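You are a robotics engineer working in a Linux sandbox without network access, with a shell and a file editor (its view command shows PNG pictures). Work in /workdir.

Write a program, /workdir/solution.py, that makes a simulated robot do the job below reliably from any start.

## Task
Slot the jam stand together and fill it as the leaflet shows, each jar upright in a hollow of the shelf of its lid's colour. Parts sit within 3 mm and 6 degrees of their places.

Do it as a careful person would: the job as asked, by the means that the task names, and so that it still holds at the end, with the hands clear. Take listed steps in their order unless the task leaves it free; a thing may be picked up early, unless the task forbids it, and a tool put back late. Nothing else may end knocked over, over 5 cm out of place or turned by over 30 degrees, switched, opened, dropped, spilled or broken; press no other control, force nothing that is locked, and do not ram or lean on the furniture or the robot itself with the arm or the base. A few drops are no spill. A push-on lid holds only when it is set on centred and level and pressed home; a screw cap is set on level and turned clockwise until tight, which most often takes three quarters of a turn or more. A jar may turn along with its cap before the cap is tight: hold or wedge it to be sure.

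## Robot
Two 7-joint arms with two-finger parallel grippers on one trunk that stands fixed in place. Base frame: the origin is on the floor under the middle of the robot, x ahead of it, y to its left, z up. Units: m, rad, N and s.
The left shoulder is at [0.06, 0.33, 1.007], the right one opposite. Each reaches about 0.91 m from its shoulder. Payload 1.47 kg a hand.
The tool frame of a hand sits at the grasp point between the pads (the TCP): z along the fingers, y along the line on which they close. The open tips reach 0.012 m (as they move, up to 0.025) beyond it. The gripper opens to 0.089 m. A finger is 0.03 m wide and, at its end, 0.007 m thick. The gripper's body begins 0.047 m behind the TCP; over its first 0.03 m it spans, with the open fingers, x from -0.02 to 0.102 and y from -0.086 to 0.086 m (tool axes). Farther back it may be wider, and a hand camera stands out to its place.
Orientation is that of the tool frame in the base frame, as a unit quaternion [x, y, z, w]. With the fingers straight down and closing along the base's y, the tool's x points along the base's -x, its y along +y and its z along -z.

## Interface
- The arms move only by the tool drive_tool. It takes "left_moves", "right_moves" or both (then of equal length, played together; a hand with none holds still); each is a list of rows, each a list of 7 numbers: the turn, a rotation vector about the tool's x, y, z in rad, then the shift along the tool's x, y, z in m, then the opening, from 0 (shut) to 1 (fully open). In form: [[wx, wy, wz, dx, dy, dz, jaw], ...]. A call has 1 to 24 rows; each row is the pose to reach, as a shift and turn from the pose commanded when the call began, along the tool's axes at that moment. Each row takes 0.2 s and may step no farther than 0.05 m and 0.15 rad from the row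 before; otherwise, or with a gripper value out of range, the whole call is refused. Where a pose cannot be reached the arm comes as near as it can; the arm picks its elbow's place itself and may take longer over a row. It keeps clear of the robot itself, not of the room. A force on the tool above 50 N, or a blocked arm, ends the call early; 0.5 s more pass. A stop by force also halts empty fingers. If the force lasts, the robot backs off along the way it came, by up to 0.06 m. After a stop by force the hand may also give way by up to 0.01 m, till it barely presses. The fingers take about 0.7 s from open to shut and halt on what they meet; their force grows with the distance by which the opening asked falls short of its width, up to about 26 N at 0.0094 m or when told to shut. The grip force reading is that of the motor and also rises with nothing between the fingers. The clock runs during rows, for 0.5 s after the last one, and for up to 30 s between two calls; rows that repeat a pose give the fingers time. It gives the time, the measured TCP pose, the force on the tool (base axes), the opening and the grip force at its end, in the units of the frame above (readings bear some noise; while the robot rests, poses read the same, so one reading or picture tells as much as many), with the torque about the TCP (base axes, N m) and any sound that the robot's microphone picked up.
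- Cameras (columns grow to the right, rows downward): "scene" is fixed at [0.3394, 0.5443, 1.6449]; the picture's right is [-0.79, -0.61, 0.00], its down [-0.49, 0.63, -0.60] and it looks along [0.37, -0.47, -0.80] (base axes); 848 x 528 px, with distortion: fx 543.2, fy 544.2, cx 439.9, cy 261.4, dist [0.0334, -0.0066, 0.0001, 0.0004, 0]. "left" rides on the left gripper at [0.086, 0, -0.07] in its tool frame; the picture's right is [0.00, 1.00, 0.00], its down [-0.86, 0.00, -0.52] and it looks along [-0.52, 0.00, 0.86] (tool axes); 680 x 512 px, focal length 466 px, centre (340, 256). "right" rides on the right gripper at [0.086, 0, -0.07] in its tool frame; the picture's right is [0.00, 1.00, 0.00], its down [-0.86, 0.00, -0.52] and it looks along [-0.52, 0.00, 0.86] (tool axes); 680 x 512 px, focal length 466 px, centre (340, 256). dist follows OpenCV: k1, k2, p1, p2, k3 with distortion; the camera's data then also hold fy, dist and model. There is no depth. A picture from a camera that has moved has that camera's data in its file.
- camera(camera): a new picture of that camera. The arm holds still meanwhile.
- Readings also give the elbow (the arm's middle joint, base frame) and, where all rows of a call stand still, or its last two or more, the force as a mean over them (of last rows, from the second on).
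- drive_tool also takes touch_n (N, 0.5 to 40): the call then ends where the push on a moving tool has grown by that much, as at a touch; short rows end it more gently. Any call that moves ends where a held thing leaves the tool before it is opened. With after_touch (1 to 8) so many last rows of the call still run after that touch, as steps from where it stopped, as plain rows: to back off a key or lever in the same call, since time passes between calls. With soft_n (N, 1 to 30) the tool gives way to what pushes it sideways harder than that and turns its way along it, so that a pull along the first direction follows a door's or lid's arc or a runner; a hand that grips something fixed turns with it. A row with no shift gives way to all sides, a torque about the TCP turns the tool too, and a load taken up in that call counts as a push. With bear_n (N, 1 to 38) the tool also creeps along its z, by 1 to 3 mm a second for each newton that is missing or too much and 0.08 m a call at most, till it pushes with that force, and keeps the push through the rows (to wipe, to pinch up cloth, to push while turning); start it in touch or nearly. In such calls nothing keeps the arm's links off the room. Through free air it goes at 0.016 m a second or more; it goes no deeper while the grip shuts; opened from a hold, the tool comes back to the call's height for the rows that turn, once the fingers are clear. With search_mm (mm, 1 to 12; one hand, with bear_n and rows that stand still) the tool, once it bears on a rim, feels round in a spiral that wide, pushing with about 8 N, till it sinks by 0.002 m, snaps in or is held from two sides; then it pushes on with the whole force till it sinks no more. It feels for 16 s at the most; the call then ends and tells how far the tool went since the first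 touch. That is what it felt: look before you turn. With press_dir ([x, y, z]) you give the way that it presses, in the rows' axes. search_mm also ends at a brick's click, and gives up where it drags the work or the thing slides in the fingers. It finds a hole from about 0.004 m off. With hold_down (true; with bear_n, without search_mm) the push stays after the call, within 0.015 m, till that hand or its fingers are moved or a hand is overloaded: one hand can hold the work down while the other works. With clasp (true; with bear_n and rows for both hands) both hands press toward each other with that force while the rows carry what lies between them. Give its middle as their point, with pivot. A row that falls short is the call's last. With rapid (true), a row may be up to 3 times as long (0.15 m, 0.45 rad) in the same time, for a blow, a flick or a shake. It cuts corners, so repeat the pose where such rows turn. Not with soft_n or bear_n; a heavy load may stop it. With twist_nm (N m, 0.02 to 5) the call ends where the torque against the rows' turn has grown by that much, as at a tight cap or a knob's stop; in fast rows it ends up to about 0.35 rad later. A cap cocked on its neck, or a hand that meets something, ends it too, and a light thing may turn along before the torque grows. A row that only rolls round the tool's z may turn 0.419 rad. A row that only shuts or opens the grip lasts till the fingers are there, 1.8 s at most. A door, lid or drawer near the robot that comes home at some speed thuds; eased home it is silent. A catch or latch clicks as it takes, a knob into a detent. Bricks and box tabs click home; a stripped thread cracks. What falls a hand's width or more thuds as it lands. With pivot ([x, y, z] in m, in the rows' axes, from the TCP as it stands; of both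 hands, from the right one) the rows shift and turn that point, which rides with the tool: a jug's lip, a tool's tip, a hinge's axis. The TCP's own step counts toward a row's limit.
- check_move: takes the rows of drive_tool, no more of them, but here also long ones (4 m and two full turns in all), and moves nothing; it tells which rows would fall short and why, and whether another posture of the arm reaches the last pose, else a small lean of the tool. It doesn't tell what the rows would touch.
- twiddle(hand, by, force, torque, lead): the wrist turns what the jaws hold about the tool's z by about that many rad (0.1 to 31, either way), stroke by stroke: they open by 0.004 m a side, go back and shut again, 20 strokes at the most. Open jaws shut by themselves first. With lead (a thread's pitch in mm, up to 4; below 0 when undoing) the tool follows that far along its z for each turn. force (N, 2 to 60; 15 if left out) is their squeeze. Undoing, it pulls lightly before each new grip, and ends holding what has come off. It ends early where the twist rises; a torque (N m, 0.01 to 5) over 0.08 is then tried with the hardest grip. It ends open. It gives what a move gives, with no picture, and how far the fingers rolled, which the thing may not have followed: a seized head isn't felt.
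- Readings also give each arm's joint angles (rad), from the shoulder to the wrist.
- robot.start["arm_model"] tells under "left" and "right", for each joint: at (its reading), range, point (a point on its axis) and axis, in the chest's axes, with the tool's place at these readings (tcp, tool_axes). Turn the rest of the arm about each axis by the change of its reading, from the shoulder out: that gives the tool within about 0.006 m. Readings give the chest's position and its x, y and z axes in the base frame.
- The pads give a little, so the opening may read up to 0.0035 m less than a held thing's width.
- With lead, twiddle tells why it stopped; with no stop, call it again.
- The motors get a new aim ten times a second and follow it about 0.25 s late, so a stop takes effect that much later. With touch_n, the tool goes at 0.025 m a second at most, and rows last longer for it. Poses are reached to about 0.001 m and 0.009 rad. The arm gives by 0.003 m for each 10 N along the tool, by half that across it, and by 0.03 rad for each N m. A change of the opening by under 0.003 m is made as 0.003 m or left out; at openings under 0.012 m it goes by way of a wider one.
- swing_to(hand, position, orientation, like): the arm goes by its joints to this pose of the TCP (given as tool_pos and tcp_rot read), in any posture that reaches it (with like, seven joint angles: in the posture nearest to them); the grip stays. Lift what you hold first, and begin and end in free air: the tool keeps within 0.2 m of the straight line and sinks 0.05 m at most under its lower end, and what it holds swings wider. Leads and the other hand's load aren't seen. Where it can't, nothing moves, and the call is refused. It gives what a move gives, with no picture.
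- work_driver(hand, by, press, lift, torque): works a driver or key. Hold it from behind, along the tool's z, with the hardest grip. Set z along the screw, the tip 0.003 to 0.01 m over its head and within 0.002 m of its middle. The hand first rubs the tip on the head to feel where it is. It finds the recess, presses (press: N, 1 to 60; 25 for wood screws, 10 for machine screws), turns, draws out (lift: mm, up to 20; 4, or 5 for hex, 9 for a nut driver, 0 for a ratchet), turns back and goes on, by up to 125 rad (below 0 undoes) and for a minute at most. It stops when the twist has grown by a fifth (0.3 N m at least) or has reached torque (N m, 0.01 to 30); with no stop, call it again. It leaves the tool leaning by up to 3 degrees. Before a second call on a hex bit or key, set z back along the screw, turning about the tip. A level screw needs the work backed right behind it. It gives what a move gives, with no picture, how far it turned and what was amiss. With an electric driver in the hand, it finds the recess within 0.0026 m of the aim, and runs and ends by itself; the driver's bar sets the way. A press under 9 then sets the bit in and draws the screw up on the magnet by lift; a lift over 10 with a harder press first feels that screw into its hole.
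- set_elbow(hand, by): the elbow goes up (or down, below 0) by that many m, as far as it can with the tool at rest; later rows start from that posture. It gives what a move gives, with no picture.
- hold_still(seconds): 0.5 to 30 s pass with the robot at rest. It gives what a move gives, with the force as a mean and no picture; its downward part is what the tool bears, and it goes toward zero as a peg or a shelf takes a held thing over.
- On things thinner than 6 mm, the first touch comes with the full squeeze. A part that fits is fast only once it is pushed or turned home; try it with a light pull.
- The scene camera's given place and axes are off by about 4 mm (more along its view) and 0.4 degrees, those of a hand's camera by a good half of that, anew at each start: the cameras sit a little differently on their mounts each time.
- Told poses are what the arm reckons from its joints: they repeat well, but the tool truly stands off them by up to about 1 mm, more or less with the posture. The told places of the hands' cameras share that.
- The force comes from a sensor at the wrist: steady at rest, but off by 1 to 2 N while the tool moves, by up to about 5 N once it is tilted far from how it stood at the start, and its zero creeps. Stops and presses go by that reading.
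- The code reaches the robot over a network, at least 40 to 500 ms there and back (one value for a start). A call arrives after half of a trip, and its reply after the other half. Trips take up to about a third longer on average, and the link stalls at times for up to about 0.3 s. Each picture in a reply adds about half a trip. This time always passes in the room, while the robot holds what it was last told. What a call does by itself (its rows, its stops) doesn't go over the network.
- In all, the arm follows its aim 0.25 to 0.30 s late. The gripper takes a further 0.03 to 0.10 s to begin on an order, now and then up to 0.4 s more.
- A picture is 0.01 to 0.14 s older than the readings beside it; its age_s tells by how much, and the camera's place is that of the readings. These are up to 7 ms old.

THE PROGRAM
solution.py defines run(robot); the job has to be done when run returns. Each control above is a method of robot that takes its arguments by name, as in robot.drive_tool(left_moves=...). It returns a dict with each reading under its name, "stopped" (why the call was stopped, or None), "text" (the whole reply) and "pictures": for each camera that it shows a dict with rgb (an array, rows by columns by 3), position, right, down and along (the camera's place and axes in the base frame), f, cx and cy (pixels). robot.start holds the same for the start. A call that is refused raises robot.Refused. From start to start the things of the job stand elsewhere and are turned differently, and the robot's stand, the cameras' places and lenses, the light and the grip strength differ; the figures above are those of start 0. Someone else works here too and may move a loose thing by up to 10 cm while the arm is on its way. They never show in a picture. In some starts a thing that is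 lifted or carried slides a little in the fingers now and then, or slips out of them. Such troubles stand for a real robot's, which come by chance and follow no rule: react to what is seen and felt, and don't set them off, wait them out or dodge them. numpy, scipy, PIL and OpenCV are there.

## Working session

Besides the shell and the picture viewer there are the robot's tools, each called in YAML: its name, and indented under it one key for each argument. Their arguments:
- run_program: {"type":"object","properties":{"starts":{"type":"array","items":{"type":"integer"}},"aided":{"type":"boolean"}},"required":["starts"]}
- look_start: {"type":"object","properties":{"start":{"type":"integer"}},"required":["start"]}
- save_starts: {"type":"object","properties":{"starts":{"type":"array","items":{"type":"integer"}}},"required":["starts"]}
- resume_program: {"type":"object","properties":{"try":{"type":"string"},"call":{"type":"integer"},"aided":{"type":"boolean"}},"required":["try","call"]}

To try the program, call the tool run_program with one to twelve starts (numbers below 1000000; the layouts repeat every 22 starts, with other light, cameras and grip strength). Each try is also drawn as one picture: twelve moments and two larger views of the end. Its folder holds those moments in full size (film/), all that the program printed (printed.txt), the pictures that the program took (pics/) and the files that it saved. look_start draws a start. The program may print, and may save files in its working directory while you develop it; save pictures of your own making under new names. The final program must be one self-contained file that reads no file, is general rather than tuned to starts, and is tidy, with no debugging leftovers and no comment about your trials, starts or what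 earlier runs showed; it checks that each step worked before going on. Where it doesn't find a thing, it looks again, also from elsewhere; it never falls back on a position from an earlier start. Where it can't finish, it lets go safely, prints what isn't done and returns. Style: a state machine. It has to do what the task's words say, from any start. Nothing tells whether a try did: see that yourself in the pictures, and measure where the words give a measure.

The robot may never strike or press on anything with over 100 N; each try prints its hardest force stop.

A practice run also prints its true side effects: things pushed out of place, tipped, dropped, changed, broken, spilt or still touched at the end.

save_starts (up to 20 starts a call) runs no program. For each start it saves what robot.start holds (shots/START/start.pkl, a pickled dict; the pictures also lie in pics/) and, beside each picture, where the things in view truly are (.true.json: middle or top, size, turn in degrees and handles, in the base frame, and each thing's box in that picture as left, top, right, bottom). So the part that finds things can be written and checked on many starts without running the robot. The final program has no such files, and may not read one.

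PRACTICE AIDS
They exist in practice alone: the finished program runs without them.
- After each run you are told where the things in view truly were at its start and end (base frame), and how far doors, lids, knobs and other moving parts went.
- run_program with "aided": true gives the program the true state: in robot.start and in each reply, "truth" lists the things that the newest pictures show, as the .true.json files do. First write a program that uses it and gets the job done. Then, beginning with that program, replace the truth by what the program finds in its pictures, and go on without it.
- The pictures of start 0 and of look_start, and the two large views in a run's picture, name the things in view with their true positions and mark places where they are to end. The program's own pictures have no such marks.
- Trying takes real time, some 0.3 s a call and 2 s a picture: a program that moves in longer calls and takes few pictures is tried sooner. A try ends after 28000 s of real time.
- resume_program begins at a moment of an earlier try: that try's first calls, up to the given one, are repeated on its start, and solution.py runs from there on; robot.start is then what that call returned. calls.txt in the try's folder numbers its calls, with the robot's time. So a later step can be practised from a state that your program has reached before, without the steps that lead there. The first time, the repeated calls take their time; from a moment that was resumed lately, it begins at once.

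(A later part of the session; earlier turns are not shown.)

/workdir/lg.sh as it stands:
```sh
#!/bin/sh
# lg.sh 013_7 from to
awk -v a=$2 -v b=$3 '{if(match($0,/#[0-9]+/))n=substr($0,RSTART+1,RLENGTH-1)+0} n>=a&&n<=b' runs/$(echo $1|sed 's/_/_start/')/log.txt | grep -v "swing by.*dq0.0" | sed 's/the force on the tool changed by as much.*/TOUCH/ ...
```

View /workdir/tmp/a.png

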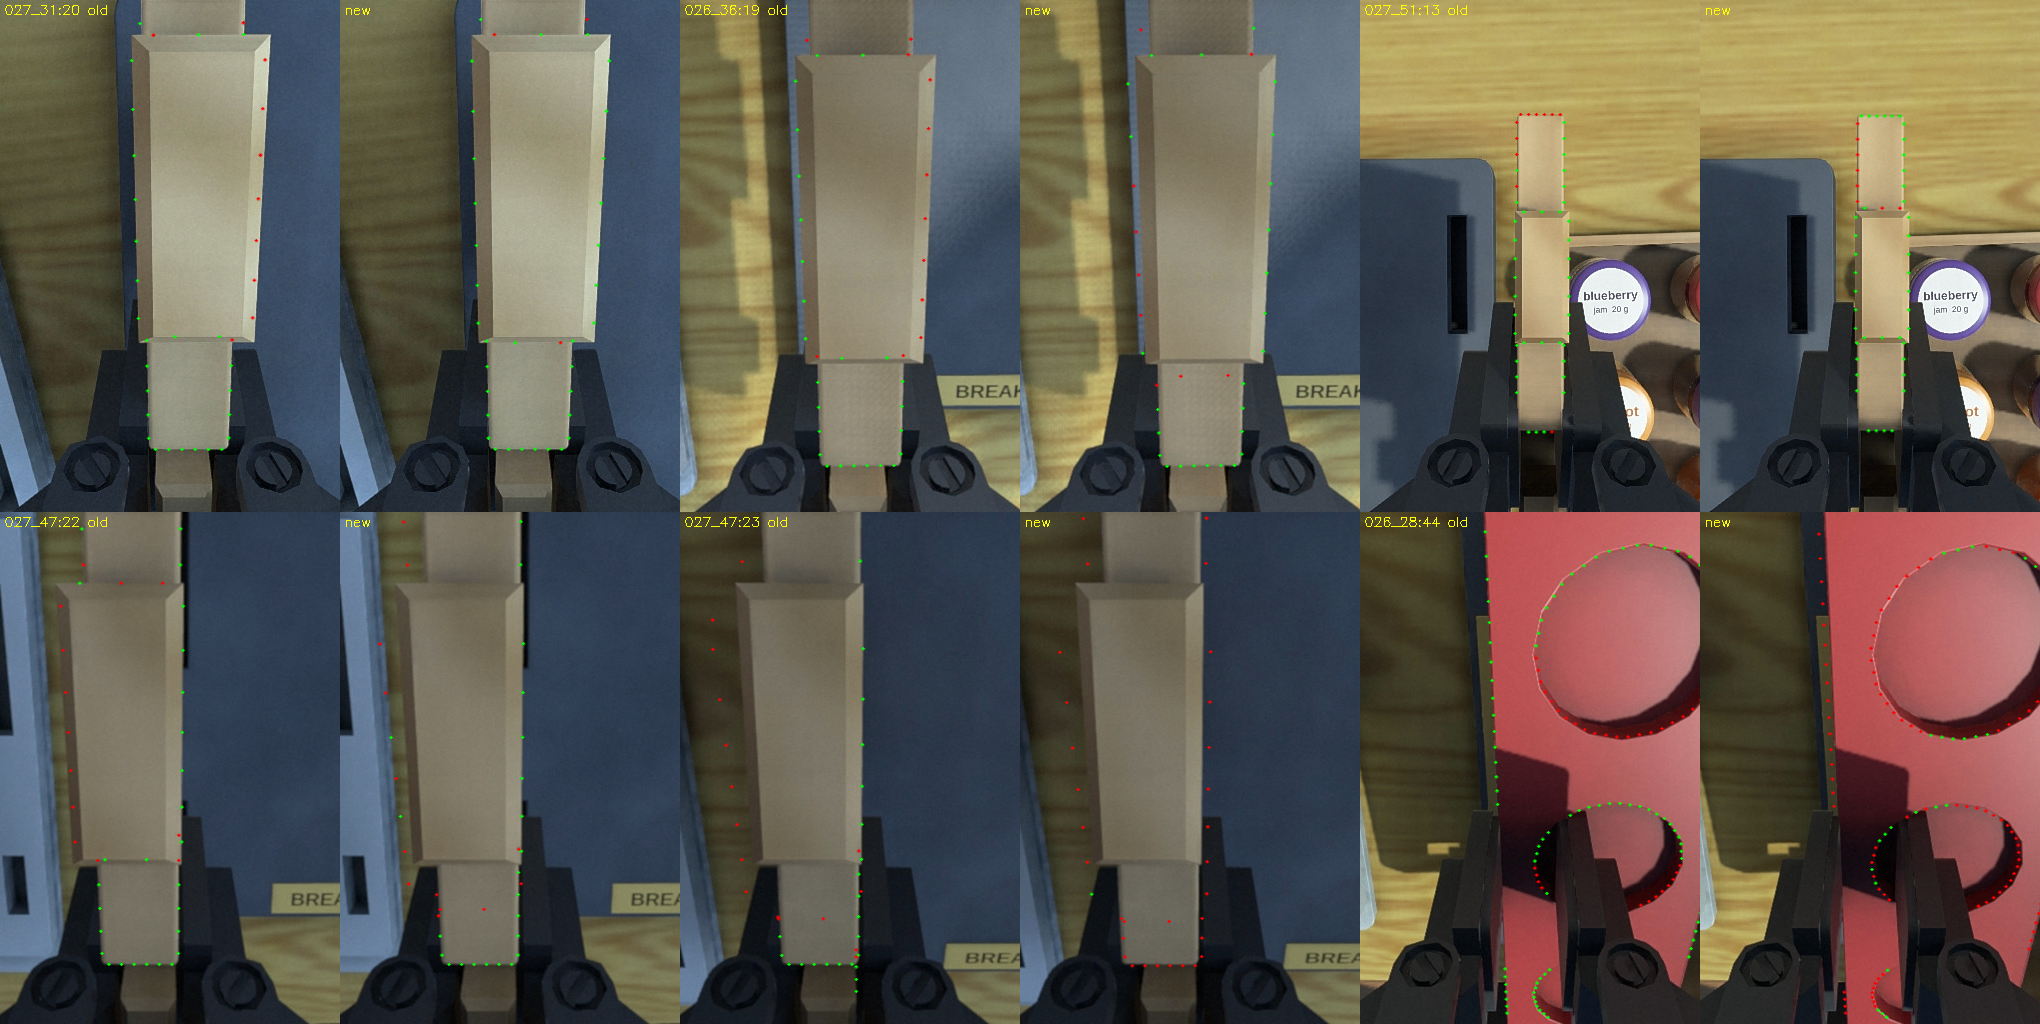

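```bash
cd /workdir && ./lg.sh 027_47 40 112 | grep -E "==|#[0-9]+ t[0-9]+ [lr] n|!!|SOUND|fit side|pic|off" | cut -c1-125 | grep -v "n[0-9]*  at.*w88" | head -90
```

```text
  #40 pic 10 right
     fit side n138 s0.80 d[0.5 -0.1 3.2 -0.1 0.1 -0.1]
  #41 t98 r n7  at[587.7 173.3 903.8] err[0.0 0.3 0.7] F[0.2 0.2 -1.3] w19.8  
  #42 pic 11 right
     fit side n112 s0.86 d[0.2 -0.2 0.8 0.0 -0.1 0.0]
  #43 t102 r n2 T3 at[587.6 172.8 843.4] err[0.1 -0.2 0.3] F[0.4 0.4 -1.3] w19.8  
  #44 t103 r n2  at[587.4 172.7 843.3] err[-0.1 -0.3 0.2] F[0.0 -0.1 -1.4] w9.3  
  #45 pic 12 right
     fit side n50 s0.73 d[0.1 -0.1 -0.2 -0.6 -0.2 0.1]
  #46 t106 r n1  at[587.9 172.8 863.4] err[0.4 -0.2 0.3] F[0.3 0.2 -2.5] w9.0  
  #48 t114 r n34  at[659.8 -175.8 904.4] err[0.4 -0.1 -0.3] F[0.5 0.3 -2.4] w9.0  [0.6 0.3 -0.4 2.1 0.1 0.2 0.0]
  #50 pic 13 right
     fit side n50 s0.41 d[1.5 0.7 -1.0 0.2 -0.5 0.0]
     fit side n46 s0.80 d[-45.9 0.6 -5.2 0.2 -3.5 -10.0]
  #51 t118 r n8  at[660.2 -133.5 879.5] err[-0.1 0.1 -0.4] F[0.7 0.3 -2.6] w9.0  
  #52 t119 r n1 T3 at[660.6 -134.0 873.2] home[0.3 -0.4 17.3] F[1.0 0.6 -1.1] w9.0  
  #53 pic 14 right
     fit side n45 s0.77 d[0.1 -0.8 0.2 -0.2 0.1 0.1]
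  #54 t120 r n1  at[661.3 -133.8 872.8] home[1.1 0.1 16.9] F[1.6 0.4 1.2] w9.0  
  #55 t122 r n1 T3 at[660.1 -134.0 869.5] home[-0.1 -0.1 13.6] F[0.5 0.2 -2.4] w9.0  TOUCH
  #56 t123 r n1 T5 at[659.5 -133.8 867.2] home[-0.7 0.1 11.3] F[0.1 0.4 -3.6] w9.0  TOUCH
  #57 t124 r n1  at[660.4 -134.0 873.1] home[0.2 -0.1 17.2] F[0.7 -0.1 -2.3] w9.0  
  #58 t125 r n1 T3 at[660.3 -134.1 872.7] home[0.1 -0.2 16.8] F[0.7 0.0 -2.5] w9.0  
  #59 pic 15 right
     fit side n45 s0.62 d[-0.2 -0.2 0.1 0.0 0.1 0.0]
     fit side n47 s0.82 d[-55.5 -1.1 0.0 0.1 -4.0 2.5]
  #60 t126 r n1  at[659.6 -134.0 871.7] home[0.1 -0.0 16.7] F[0.1 0.4 -1.0] w9.0  
  #61 t128 r n1 T3 at[660.3 -134.4 870.3] home[0.8 -0.4 15.3] F[0.5 0.3 -2.8] w9.0  TOUCH
  #62 t129 r n1 T5 at[660.0 -134.0 869.5] home[0.5 -0.0 14.5] F[0.0 0.4 -1.1] w9.0  TOUCH
  #63 t130 r n1  at[659.9 -134.0 870.4] home[0.4 -0.0 15.4] F[0.7 0.3 -2.6] w9.0  
  #64 t131 r n1 T3 at[659.9 -134.1 870.3] home[0.4 -0.1 15.3] F[0.6 0.4 -2.8] w9.0  
  #65 pic 16 right
     fit side n47 s0.77 d[-0.8 0.0 -0.2 0.1 0.5 0.1]
  #66 t133 r n1  at[659.9 -134.1 870.4] home[1.0 -0.1 15.6] F[0.4 0.3 -2.5] w9.0  
  #67 t134 r n1 T3 at[660.2 -134.1 869.7] home[1.3 -0.1 14.9] F[0.7 0.5 -1.7] w9.0  TOUCH
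  #68 t135 r n1 T5 at[660.5 -134.1 869.7] home[1.6 -0.1 14.9] F[1.0 0.3 -1.4] w9.0  TOUCH
  #69 t136 r n1  at[659.2 -134.3 870.1] home[0.3 -0.3 15.3] F[0.9 0.1 -2.7] w9.0  
  #70 t137 r n1 T3 at[659.4 -134.2 870.3] home[0.5 -0.2 15.5] F[0.7 0.1 -2.7] w9.0  
  #71 pic 17 right
     fit side n48 s0.73 d[-0.1 0.2 -0.2 0.1 0.0 0.0]
  #72 t139 r n1  at[659.0 -133.2 870.2] home[0.1 0.6 15.4] F[0.7 0.3 -2.7] w9.0  
  #73 t140 r n1 T3 at[658.5 -133.4 868.0] home[-0.4 0.4 13.2] F[0.2 -0.1 -2.7] w9.0  TOUCH
  #74 t142 r n1 T5 at[658.7 -133.6 859.3] home[-0.2 0.2 4.5] F[1.8 0.1 -4.3] w9.0  TOUCH
  #75 t143 r n1 T8 at[659.2 -133.5 858.9] home[0.3 0.3 4.1] F[0.2 -0.3 -2.2] w9.0  TOUCH
  #76 t145 r n1 T14 at[658.5 -133.9 858.2] home[-0.4 -0.1 3.4] F[-0.7 -0.5 -0.3] w9.0  TOUCH
  #77 t146 r n2  at[659.0 -132.8 858.2] home[0.1 1.0 3.4] F[0.6 0.3 -1.5] w19.5  
  #78 t148 r n1  at[658.8 -133.1 877.9] home[-0.1 0.7 23.1] F[0.5 0.0 -1.7] w19.5  
  #79 t150 r n4  at[658.6 -133.8 968.2] home[-0.3 0.0 113.4] F[0.8 0.1 -1.8] w19.5  
  #80 t151 r n5  at[658.9 -133.0 968.1] err[0.0 -0.2 -0.1] F[0.6 0.4 -1.7] w19.5  
  #82 pic 18 right
     fit side n131 s0.83 d[-3.9 -2.6 -3.5 -0.2 1.0 1.0]
  off si[-0.2 1.6 0.9]
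  == side right cost 0.5 lean 15 at[-0.0 3.7 48.2] w9 from[567.2 125.7 768.6] to[605.9 53.0 769.8] 
  #83 t158 r n23  at[570.8 126.0 926.9] err[-0.1 0.4 0.1] F[0.4 -0.1 -1.0] w19.5  [1.0 0.6 -0.3 1.4 0.1 0.9 0.6]
  #85 pic 19 right
     fit side n146 s0.76 d[-0.1 -0.4 2.8 0.4 0.3 -0.0]
  #86 t162 r n7  at[570.9 125.3 876.2] err[-0.4 -0.2 -0.5] F[0.3 0.0 -0.4] w19.5  
  #87 pic 20 right
     fit side n141 s0.81 d[-0.0 0.0 -0.5 -0.1 0.2 -0.0]
  #88 t165 r n2 T3 at[571.8 125.4 816.9] err[0.4 -0.4 0.2] F[0.4 -0.2 -0.7] w19.5  
  #89 t167 r n2  at[571.9 125.3 817.2] err[0.5 -0.5 0.5] F[0.2 -0.8 -0.3] w9.0  
  #90 pic 21 right
     fit side n46 s0.71 d[0.0 -0.2 3.4 -0.2 -0.1 -0.0]
  #91 t169 r n1  at[571.5 126.0 836.8] err[0.1 0.2 0.1] F[0.4 -0.5 -1.8] w9.0  
  #92 t172 r n11  at[570.2 52.9 878.8] err[0.0 0.1 0.3] F[0.4 -0.1 -1.5] w9.0  [1.0 0.5 -0.3 1.7 0.0 0.7 0.5]
  #94 pic 22 right
     fit side n40 s0.67 d[0.3 0.9 -1.2 0.3 -0.0 0.1]
     fit side n34 s0.76 d[194.6 -0.2 2.4 0.5 18.6 -3.8]
  #95 t176 r n7  at[602.0 52.0 848.3] err[-0.1 0.1 -0.2] F[0.4 -0.2 -1.2] w9.0  
  #96 t177 r n1 T3 at[601.8 51.7 841.3] home[-0.3 -0.2 16.8] F[-0.9 -0.4 -0.3] w9.0  
  #97 pic 23 right
     fit side n39 s0.68 d[-0.5 -1.2 0.8 -0.3 0.1 -0.1]
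     fit side n45 s0.78 d[-183.3 -1.7 -2.3 -0.3 -15.4 7.7]
  #98 t179 r n1  at[608.7 52.3 833.3] home[-0.0 -0.2 15.2] F[0.1 -0.3 -1.8] w9.0  
  #99 t181 r n1 T3 at[609.1 52.9 830.7] home[0.4 0.4 12.6] F[0.6 0.2 -0.9] w9.0  TOUCH
  #100 t182 r n1 T5 at[609.2 52.9 830.7] home[0.5 0.4 12.6] F[0.5 0.1 -0.5] w9.0  TOUCH
  #101 t183 r n1  at[608.5 52.4 833.5] home[-0.2 -0.1 15.4] F[0.2 -0.3 -1.7] w9.0  
  #102 t184 r n1 T3 at[608.9 52.2 834.4] home[0.2 -0.3 16.3] F[0.3 0.0 -1.7] w9.0  
  #103 pic 24 right
     fit side n45 s0.82 d[0.6 0.2 -0.9 -0.1 -0.3 -0.1]
  #104 t185 r n1  at[608.8 52.3 832.8] home[-0.3 -0.2 14.6] F[0.3 0.0 -1.9] w9.0  
  #105 t187 r n1 T3 at[609.1 52.7 830.8] home[0.0 0.2 12.6] F[0.5 0.0 -1.0] w9.0  TOUCH
  #106 t188 r n1 T5 at[609.2 52.7 830.8] home[0.1 0.2 12.6] F[0.3 0.0 -0.4] w9.0  TOUCH
  #107 t189 r n1  at[608.9 52.3 833.4] home[-0.2 -0.2 15.2] F[0.5 -0.1 -2.0] w9.0  
  #108 t190 r n1 T3 at[609.1 52.5 833.9] home[0.0 0.0 15.7] F[0.2 -0.1 -1.7] w9.0  
  #109 pic 25 right
     fit side n40 s0.81 d[0.0 0.3 -0.2 0.2 -0.1 0.1]
  #110 t191 r n1  at[610.0 51.7 832.4] home[0.8 -1.0 14.3] F[0.0 -0.4 -1.4] w9.0  
  #111 t193 r n1 T3 at[610.7 52.7 827.8] home[1.5 0.0 9.7] F[3.0 1.0 -3.6] w9.0  TOUCH
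  #112 t194 r n1 T5 at[610.9 52.7 824.3] home[1.7 0.0 6.2] F[2.2 0.8 -3.6] w9.0  TOUCH
```

```bash
cd /workdir && wc -l src/*.py && grep -n "def \|^class " src/f_world.py src/g_job.py src/c_vision.py && cat tmp/h1.py
```

```text
   281 src/a_core.py
   152 src/b_parts.py
   260 src/c_vision.py
   235 src/d_plan.py
    34 src/dev.py
   144 src/e_arm.py
   357 src/f_world.py
   548 src/g_job.py
    99 src/log.py
    74 src/t1.py
     8 src/t2.py
    31 src/t3.py
    38 src/t4.py
  2261 total
src/f_world.py:25:class Part:
src/f_world.py:31:    def __str__(self):
src/f_world.py:36:class Seat:
src/f_world.py:44:def leaflet_seats():
src/f_world.py:54:def tint(views, T, ring, z=0, share=1.0):
src/f_world.py:64:def shows_label(shape, T):
src/f_world.py:68:def colour_of(views, shape, T):
src/f_world.py:86:def resting(shape, T=np.eye(4)):
src/f_world.py:91:def laid(shape, face, slope=(0, 0)):
src/f_world.py:99:def fallen(shape, face, tilt):
src/f_world.py:106:def yaws_of(shape, face=(0, 0, 0)):
src/f_world.py:110:def nearest_way(shape, T, like):
src/f_world.py:116:def around(place, reach):
src/f_world.py:120:class World:
src/f_world.py:123:    def __init__(self):
src/f_world.py:128:    def foot(self):
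src/f_world.py:131:    def stand(self):
src/f_world.py:134:    def complete(self):
src/f_world.py:137:    def missing(self):
src/f_world.py:140:    def lacks(self, shape):
src/f_world.py:143:    def forget(self, part):
src/f_world.py:150:    def solids(self, *but):
src/f_world.py:153:    def outward(self):
src/f_world.py:157:    def backdrop(self):
src/f_world.py:164:    def cover(self, part):
src/f_world.py:171:    def model(self, first, *others):
src/f_world.py:184:    def discover(self, views, shape, guesses, doubt, reaches=(6, 4, 3, 2)):
src/f_world.py:189:        def fitted(T):
src/f_world.py:201:    def discover_resting(self, views, area, shapes=KINDS, doubt=spread(0.3, 2, 4, 0.5)):
src/f_world.py:206:    def discover_anyhow(self, views, area):
src/f_world.py:215:    def firmness(self, view, parts):
src/f_world.py:219:    def measure(self, views, part, doubt, **options):
src/f_world.py:226:    def sees(self, view, part, doubt, **options):
src/f_world.py:229:    def find_stand(self, view):
src/f_world.py:241:    def locate_stand(self, views):
src/f_world.py:253:    def align(self, view, parts, doubt, **options):
src/f_world.py:261:    def register(self, views):
src/f_world.py:269:    def measure_foot(self, views):
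src/f_world.py:277:    def measure_side(self, views, side):
src/f_world.py:285:    def review(self, views, place):
src/f_world.py:307:    def bearers(self, seat):
src/f_world.py:312:    def goal(self, seat):
src/f_world.py:323:    def is_ready(self, seat):
src/f_world.py:326:    def sits_in(self, part, seat):
src/f_world.py:335:    def fill_seats(self):
src/f_world.py:339:    def next_step(self):
src/f_world.py:346:    def faults(self):
src/g_job.py:6:class Transfer:
src/g_job.py:20:class Planner:
src/g_job.py:21:    def __init__(self, world, arms):
src/g_job.py:25:    def holds(self, part, T):
src/g_job.py:32:    def link(self, part, seat, picks, places):
src/g_job.py:37:    def price(self, key, holds):
src/g_job.py:40:    def stopovers(self, part, places):
src/g_job.py:50:    def pass_on(self, part, picks, ends):
src/g_job.py:59:        def meetings():
src/g_job.py:71:    def way_to(self, seat, part, picks, places):
src/g_job.py:77:    def transfer_of(self, parts, seats):
src/g_job.py:89:    def next_transfer(self):
src/g_job.py:96:def cheapest(transfers):
src/g_job.py:102:class State(Enum):
src/g_job.py:136:class Job:
src/g_job.py:139:    def __init__(self, robot):
src/g_job.py:149:    def run(self):
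src/g_job.py:158:    def may_try_again(self, weight=1):
src/g_job.py:165:    def body(self, arm):
src/g_job.py:171:    def travel(self, arm, goal):
src/g_job.py:187:    def look_down(self, arm, target, offsets, headings=(0.0,)):
src/g_job.py:197:    def look_round(self, target):
src/g_job.py:202:    def look_at(self, arm, near, *groups):
src/g_job.py:221:    def follow(self, tool):
src/g_job.py:225:    def calibrate_camera(self, arm, views):
src/g_job.py:242:    def start_seeking(self):
src/g_job.py:256:    def survey(self):
src/g_job.py:276:    def seek(self):
src/g_job.py:284:    def take_stock(self, views, place):
src/g_job.py:295:    def plan(self):
src/g_job.py:314:    def grasp_pose(self, off=0.0):
src/g_job.py:320:    def approach(self):
src/g_job.py:331:    def grasp(self):
src/g_job.py:346:    def hand_over(self):
src/g_job.py:376:    def check_load(self, view):
src/g_job.py:388:    def seat_pose(self, off=0.0):
src/g_job.py:398:    def carry(self):
src/g_job.py:410:    def seat(self):
src/g_job.py:415:        def lower(force, slack):
src/g_job.py:434:    def release(self):
src/g_job.py:443:    def check(self):
src/g_job.py:457:    def faults(self):
src/g_job.py:460:    def inspect(self):
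src/g_job.py:471:    def press(self):
src/g_job.py:496:    def withdraw(self):
src/g_job.py:507:    def recover(self):
src/g_job.py:528:    def finish(self):
src/g_job.py:547:def run(robot):
src/c_vision.py:5:class View:
src/c_vision.py:8:    def __init__(self, picture, mount=np.eye(4), screens=NOTHING):
src/c_vision.py:20:    def camera(self):
src/c_vision.py:24:    def eye(self):
src/c_vision.py:27:    def project(self, points):
src/c_vision.py:33:    def holds(self, pixels, border=4):
src/c_vision.py:36:    def shows(self, points, others=NOTHING):
src/c_vision.py:41:    def sample(self, pixels):
src/c_vision.py:47:def visible_edges(view, shape, T, others):
src/c_vision.py:60:def seek_edges(view, edges, reach):
src/c_vision.py:80:def spread(tilt, yaw, across, up):
src/c_vision.py:85:def leverage(view, edges):
src/c_vision.py:91:def firmness(view, shape, T, others):
src/c_vision.py:98:class Fit:
src/c_vision.py:106:    def evidence(self):
src/c_vision.py:110:    def proof(self):
src/c_vision.py:115:def fit(views, shape, guess, doubt, others=NOTHING, reaches=(8, 5, 3, 2, 2), draw=np.zeros(6)):
src/c_vision.py:127:        def misfit(P):
src/c_vision.py:145:def bettered(best, others):
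src/c_vision.py:153:def refit(views, shape, guess, doubt, others, starts=12, reaches=(8, 5, 3, 2, 2)):
src/c_vision.py:164:def calibrate(sightings):
src/c_vision.py:183:class EdgeMaps:
src/c_vision.py:186:    def __init__(self, views, area, cell, radius, others):
src/c_vision.py:193:    def flatten(self, view, z):
src/c_vision.py:206:    def plane(self, storey):
src/c_vision.py:221:    def score(self, edges):
src/c_vision.py:233:def plan_view(shape, attitude, most=110):
src/c_vision.py:244:def search(maps, shape, attitudes, yaws, most):
# replay check_load on logged carry/seat pictures
import sys; sys.path.insert(0,'/workdir')
exec(open('/workdir/vt.py').read())
from types import SimpleNamespace as N
n=0
for run in sys.argv[1:]:
    P=pics(run)
    for i,p in enumerate(P):
        if p['state'] in('carry','seat') and p['fits']:
            v,W,_=pview(run,i); part=[q for q in W.parts if q.held]
            if not part: continue
            part=part[0]; guess=p['fits'][0][1]; old=[f[2] for f in p['fits'] if f[0]==KINDS[part.shape] and gap(f[1],guess)[0]<.04][-1]
            J=Job.__new__(Job); J.world=W; J.transfer=N(arm=N(pose=p['tool']),part=part,in_hand=inverse(p['tool'])@guess); t=time.time(); n+=1
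            try: J.check_load(v)
            except Setback as e: print(run,i,e); continue
            s=fit([v],part.shape,part.pose,spread(.01,.01,.01,.01),W.cover(part),(2,)).support
            if gap(old,part.pose)[0]>.7e-3 or gap(guess,part.pose)[0]>3e-3 or s<.74: print(run,i,p['state'],part,f's{s:.2f}',twist_of(inverse(guess)@part.pose)*1e3,f'vs old {gap(old,part.pose)[0]*1e3:.1f} {time.time()-t:.1f}s')
    _pc.clear()
print(n)
```

```bash
cd /workdir && diff -r old/src_027 src
```

```text
diff -r old/src_027/c_vision.py src/c_vision.py
145,151c145,147
< def refit(views, shape, guess, doubt, others, starts=12, reaches=(8, 5, 3, 2, 2)):
<     """A fit that starts again from round the guess where it fails to take hold."""
<     best = fit(views, shape, guess, doubt, others, reaches)
<     for draw in np.random.default_rng(0).normal(size=(starts, 6)):
<         if best.support > 0.78 or not best.count:
<             break
<         other = fit(views, shape, guess, doubt, others, reaches, draw)
---
> def bettered(best, others):
>     """A fit or, as long as it fails to take hold, whichever of the others is clearly better."""
>     while best.count and best.support <= 0.78 and (other := next(others, None)):
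154a151,157
> 
> 
> def refit(views, shape, guess, doubt, others, starts=12, reaches=(8, 5, 3, 2, 2)):
>     """A fit that starts again from round the guess where it fails to take hold."""
>     draws = np.random.default_rng(0).normal(size=(starts, 6))
>     return bettered(fit(views, shape, guess, doubt, others, reaches),
>                     (fit(views, shape, guess, doubt, others, reaches, draw) for draw in draws))
diff -r old/src_027/d_plan.py src/d_plan.py
122c122
<         yield Push(np.array([x, y, z]) * MM, -UP, tools(x, y, z + sunk + off, sunk, range(0, 360, 45)), 22, 0.03)
---
>         yield Push(np.array([x, y, z]) * MM, -UP, tools(x, y, z + sunk + off, sunk, range(0, 360, 45)), 22, 0.04)
199c199
< def route(kinematics, start, goal, body, obstacles):
---
> def route(kinematics, start, goal, body, obstacles, room):
213c213
<         if all(body.at(T).clearance(obstacles, 0.015) >= 0.015 for T in across):
---
>         if all(body.at(T).clearance(obstacles, room) >= room for T in across):
diff -r old/src_027/g_job.py src/g_job.py
128c128
< SLIDING = np.diag([0.3 * DEG, 6 * DEG, 0.3 * DEG, 4 * MM, 0.3 * MM, 4 * MM])
---
> SLIDING = np.diag([1.5 * DEG, 6 * DEG, 0.3 * DEG, 4 * MM, 0.3 * MM, 4 * MM])
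179a180
>         room = 0.015 if arm.grip is None else 0.022
181c182
<             arm.drive(route(arm.kinematics, arm.aim, goal, *self.body(arm)))
---
>             arm.drive(route(arm.kinematics, arm.aim, goal, *self.body(arm), room))
184c185
<             arm.drive(route(arm.kinematics, arm.aim, goal, *self.body(arm)))
---
>             arm.drive(route(arm.kinematics, arm.aim, goal, *self.body(arm), room))
377c378
<         move, world = self.transfer, self.world
---
>         move = self.transfer
380,384c381,386
<         slid = adjoint(moved(arm.pose, -part.pose[:3, 3])) @ SLIDING
<         require(world.sees(view, part, HELD_DOUBT[part.shape])
<                 or world.sees(view, part, slid, starts=40, reaches=(14, 8, 5, 3, 2, 2)),
<                 f"the {part} is not seen in the fingers")
<         move.in_hand = inverse(arm.pose) @ part.pose
---
>         slid, cover = adjoint(moved(arm.pose, -part.pose[:3, 3])) @ SLIDING, self.world.cover(part)
>         seen = refit([view], part.shape, part.pose, HELD_DOUBT[part.shape], cover)
>         seen = bettered(seen, (refit([view], part.shape, moved(part.pose, -drop * MM * UP), slid, cover,
>                                      reaches=(14, 8, 5, 3, 2, 2)) for drop in (0, 3, 6, 10, 15, 20, 25, 30)))
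>         require(seen.support > SURE[part.shape], f"the {part} is not seen in the fingers")
>         part.pose, move.in_hand = seen.pose, inverse(arm.pose) @ seen.pose
```

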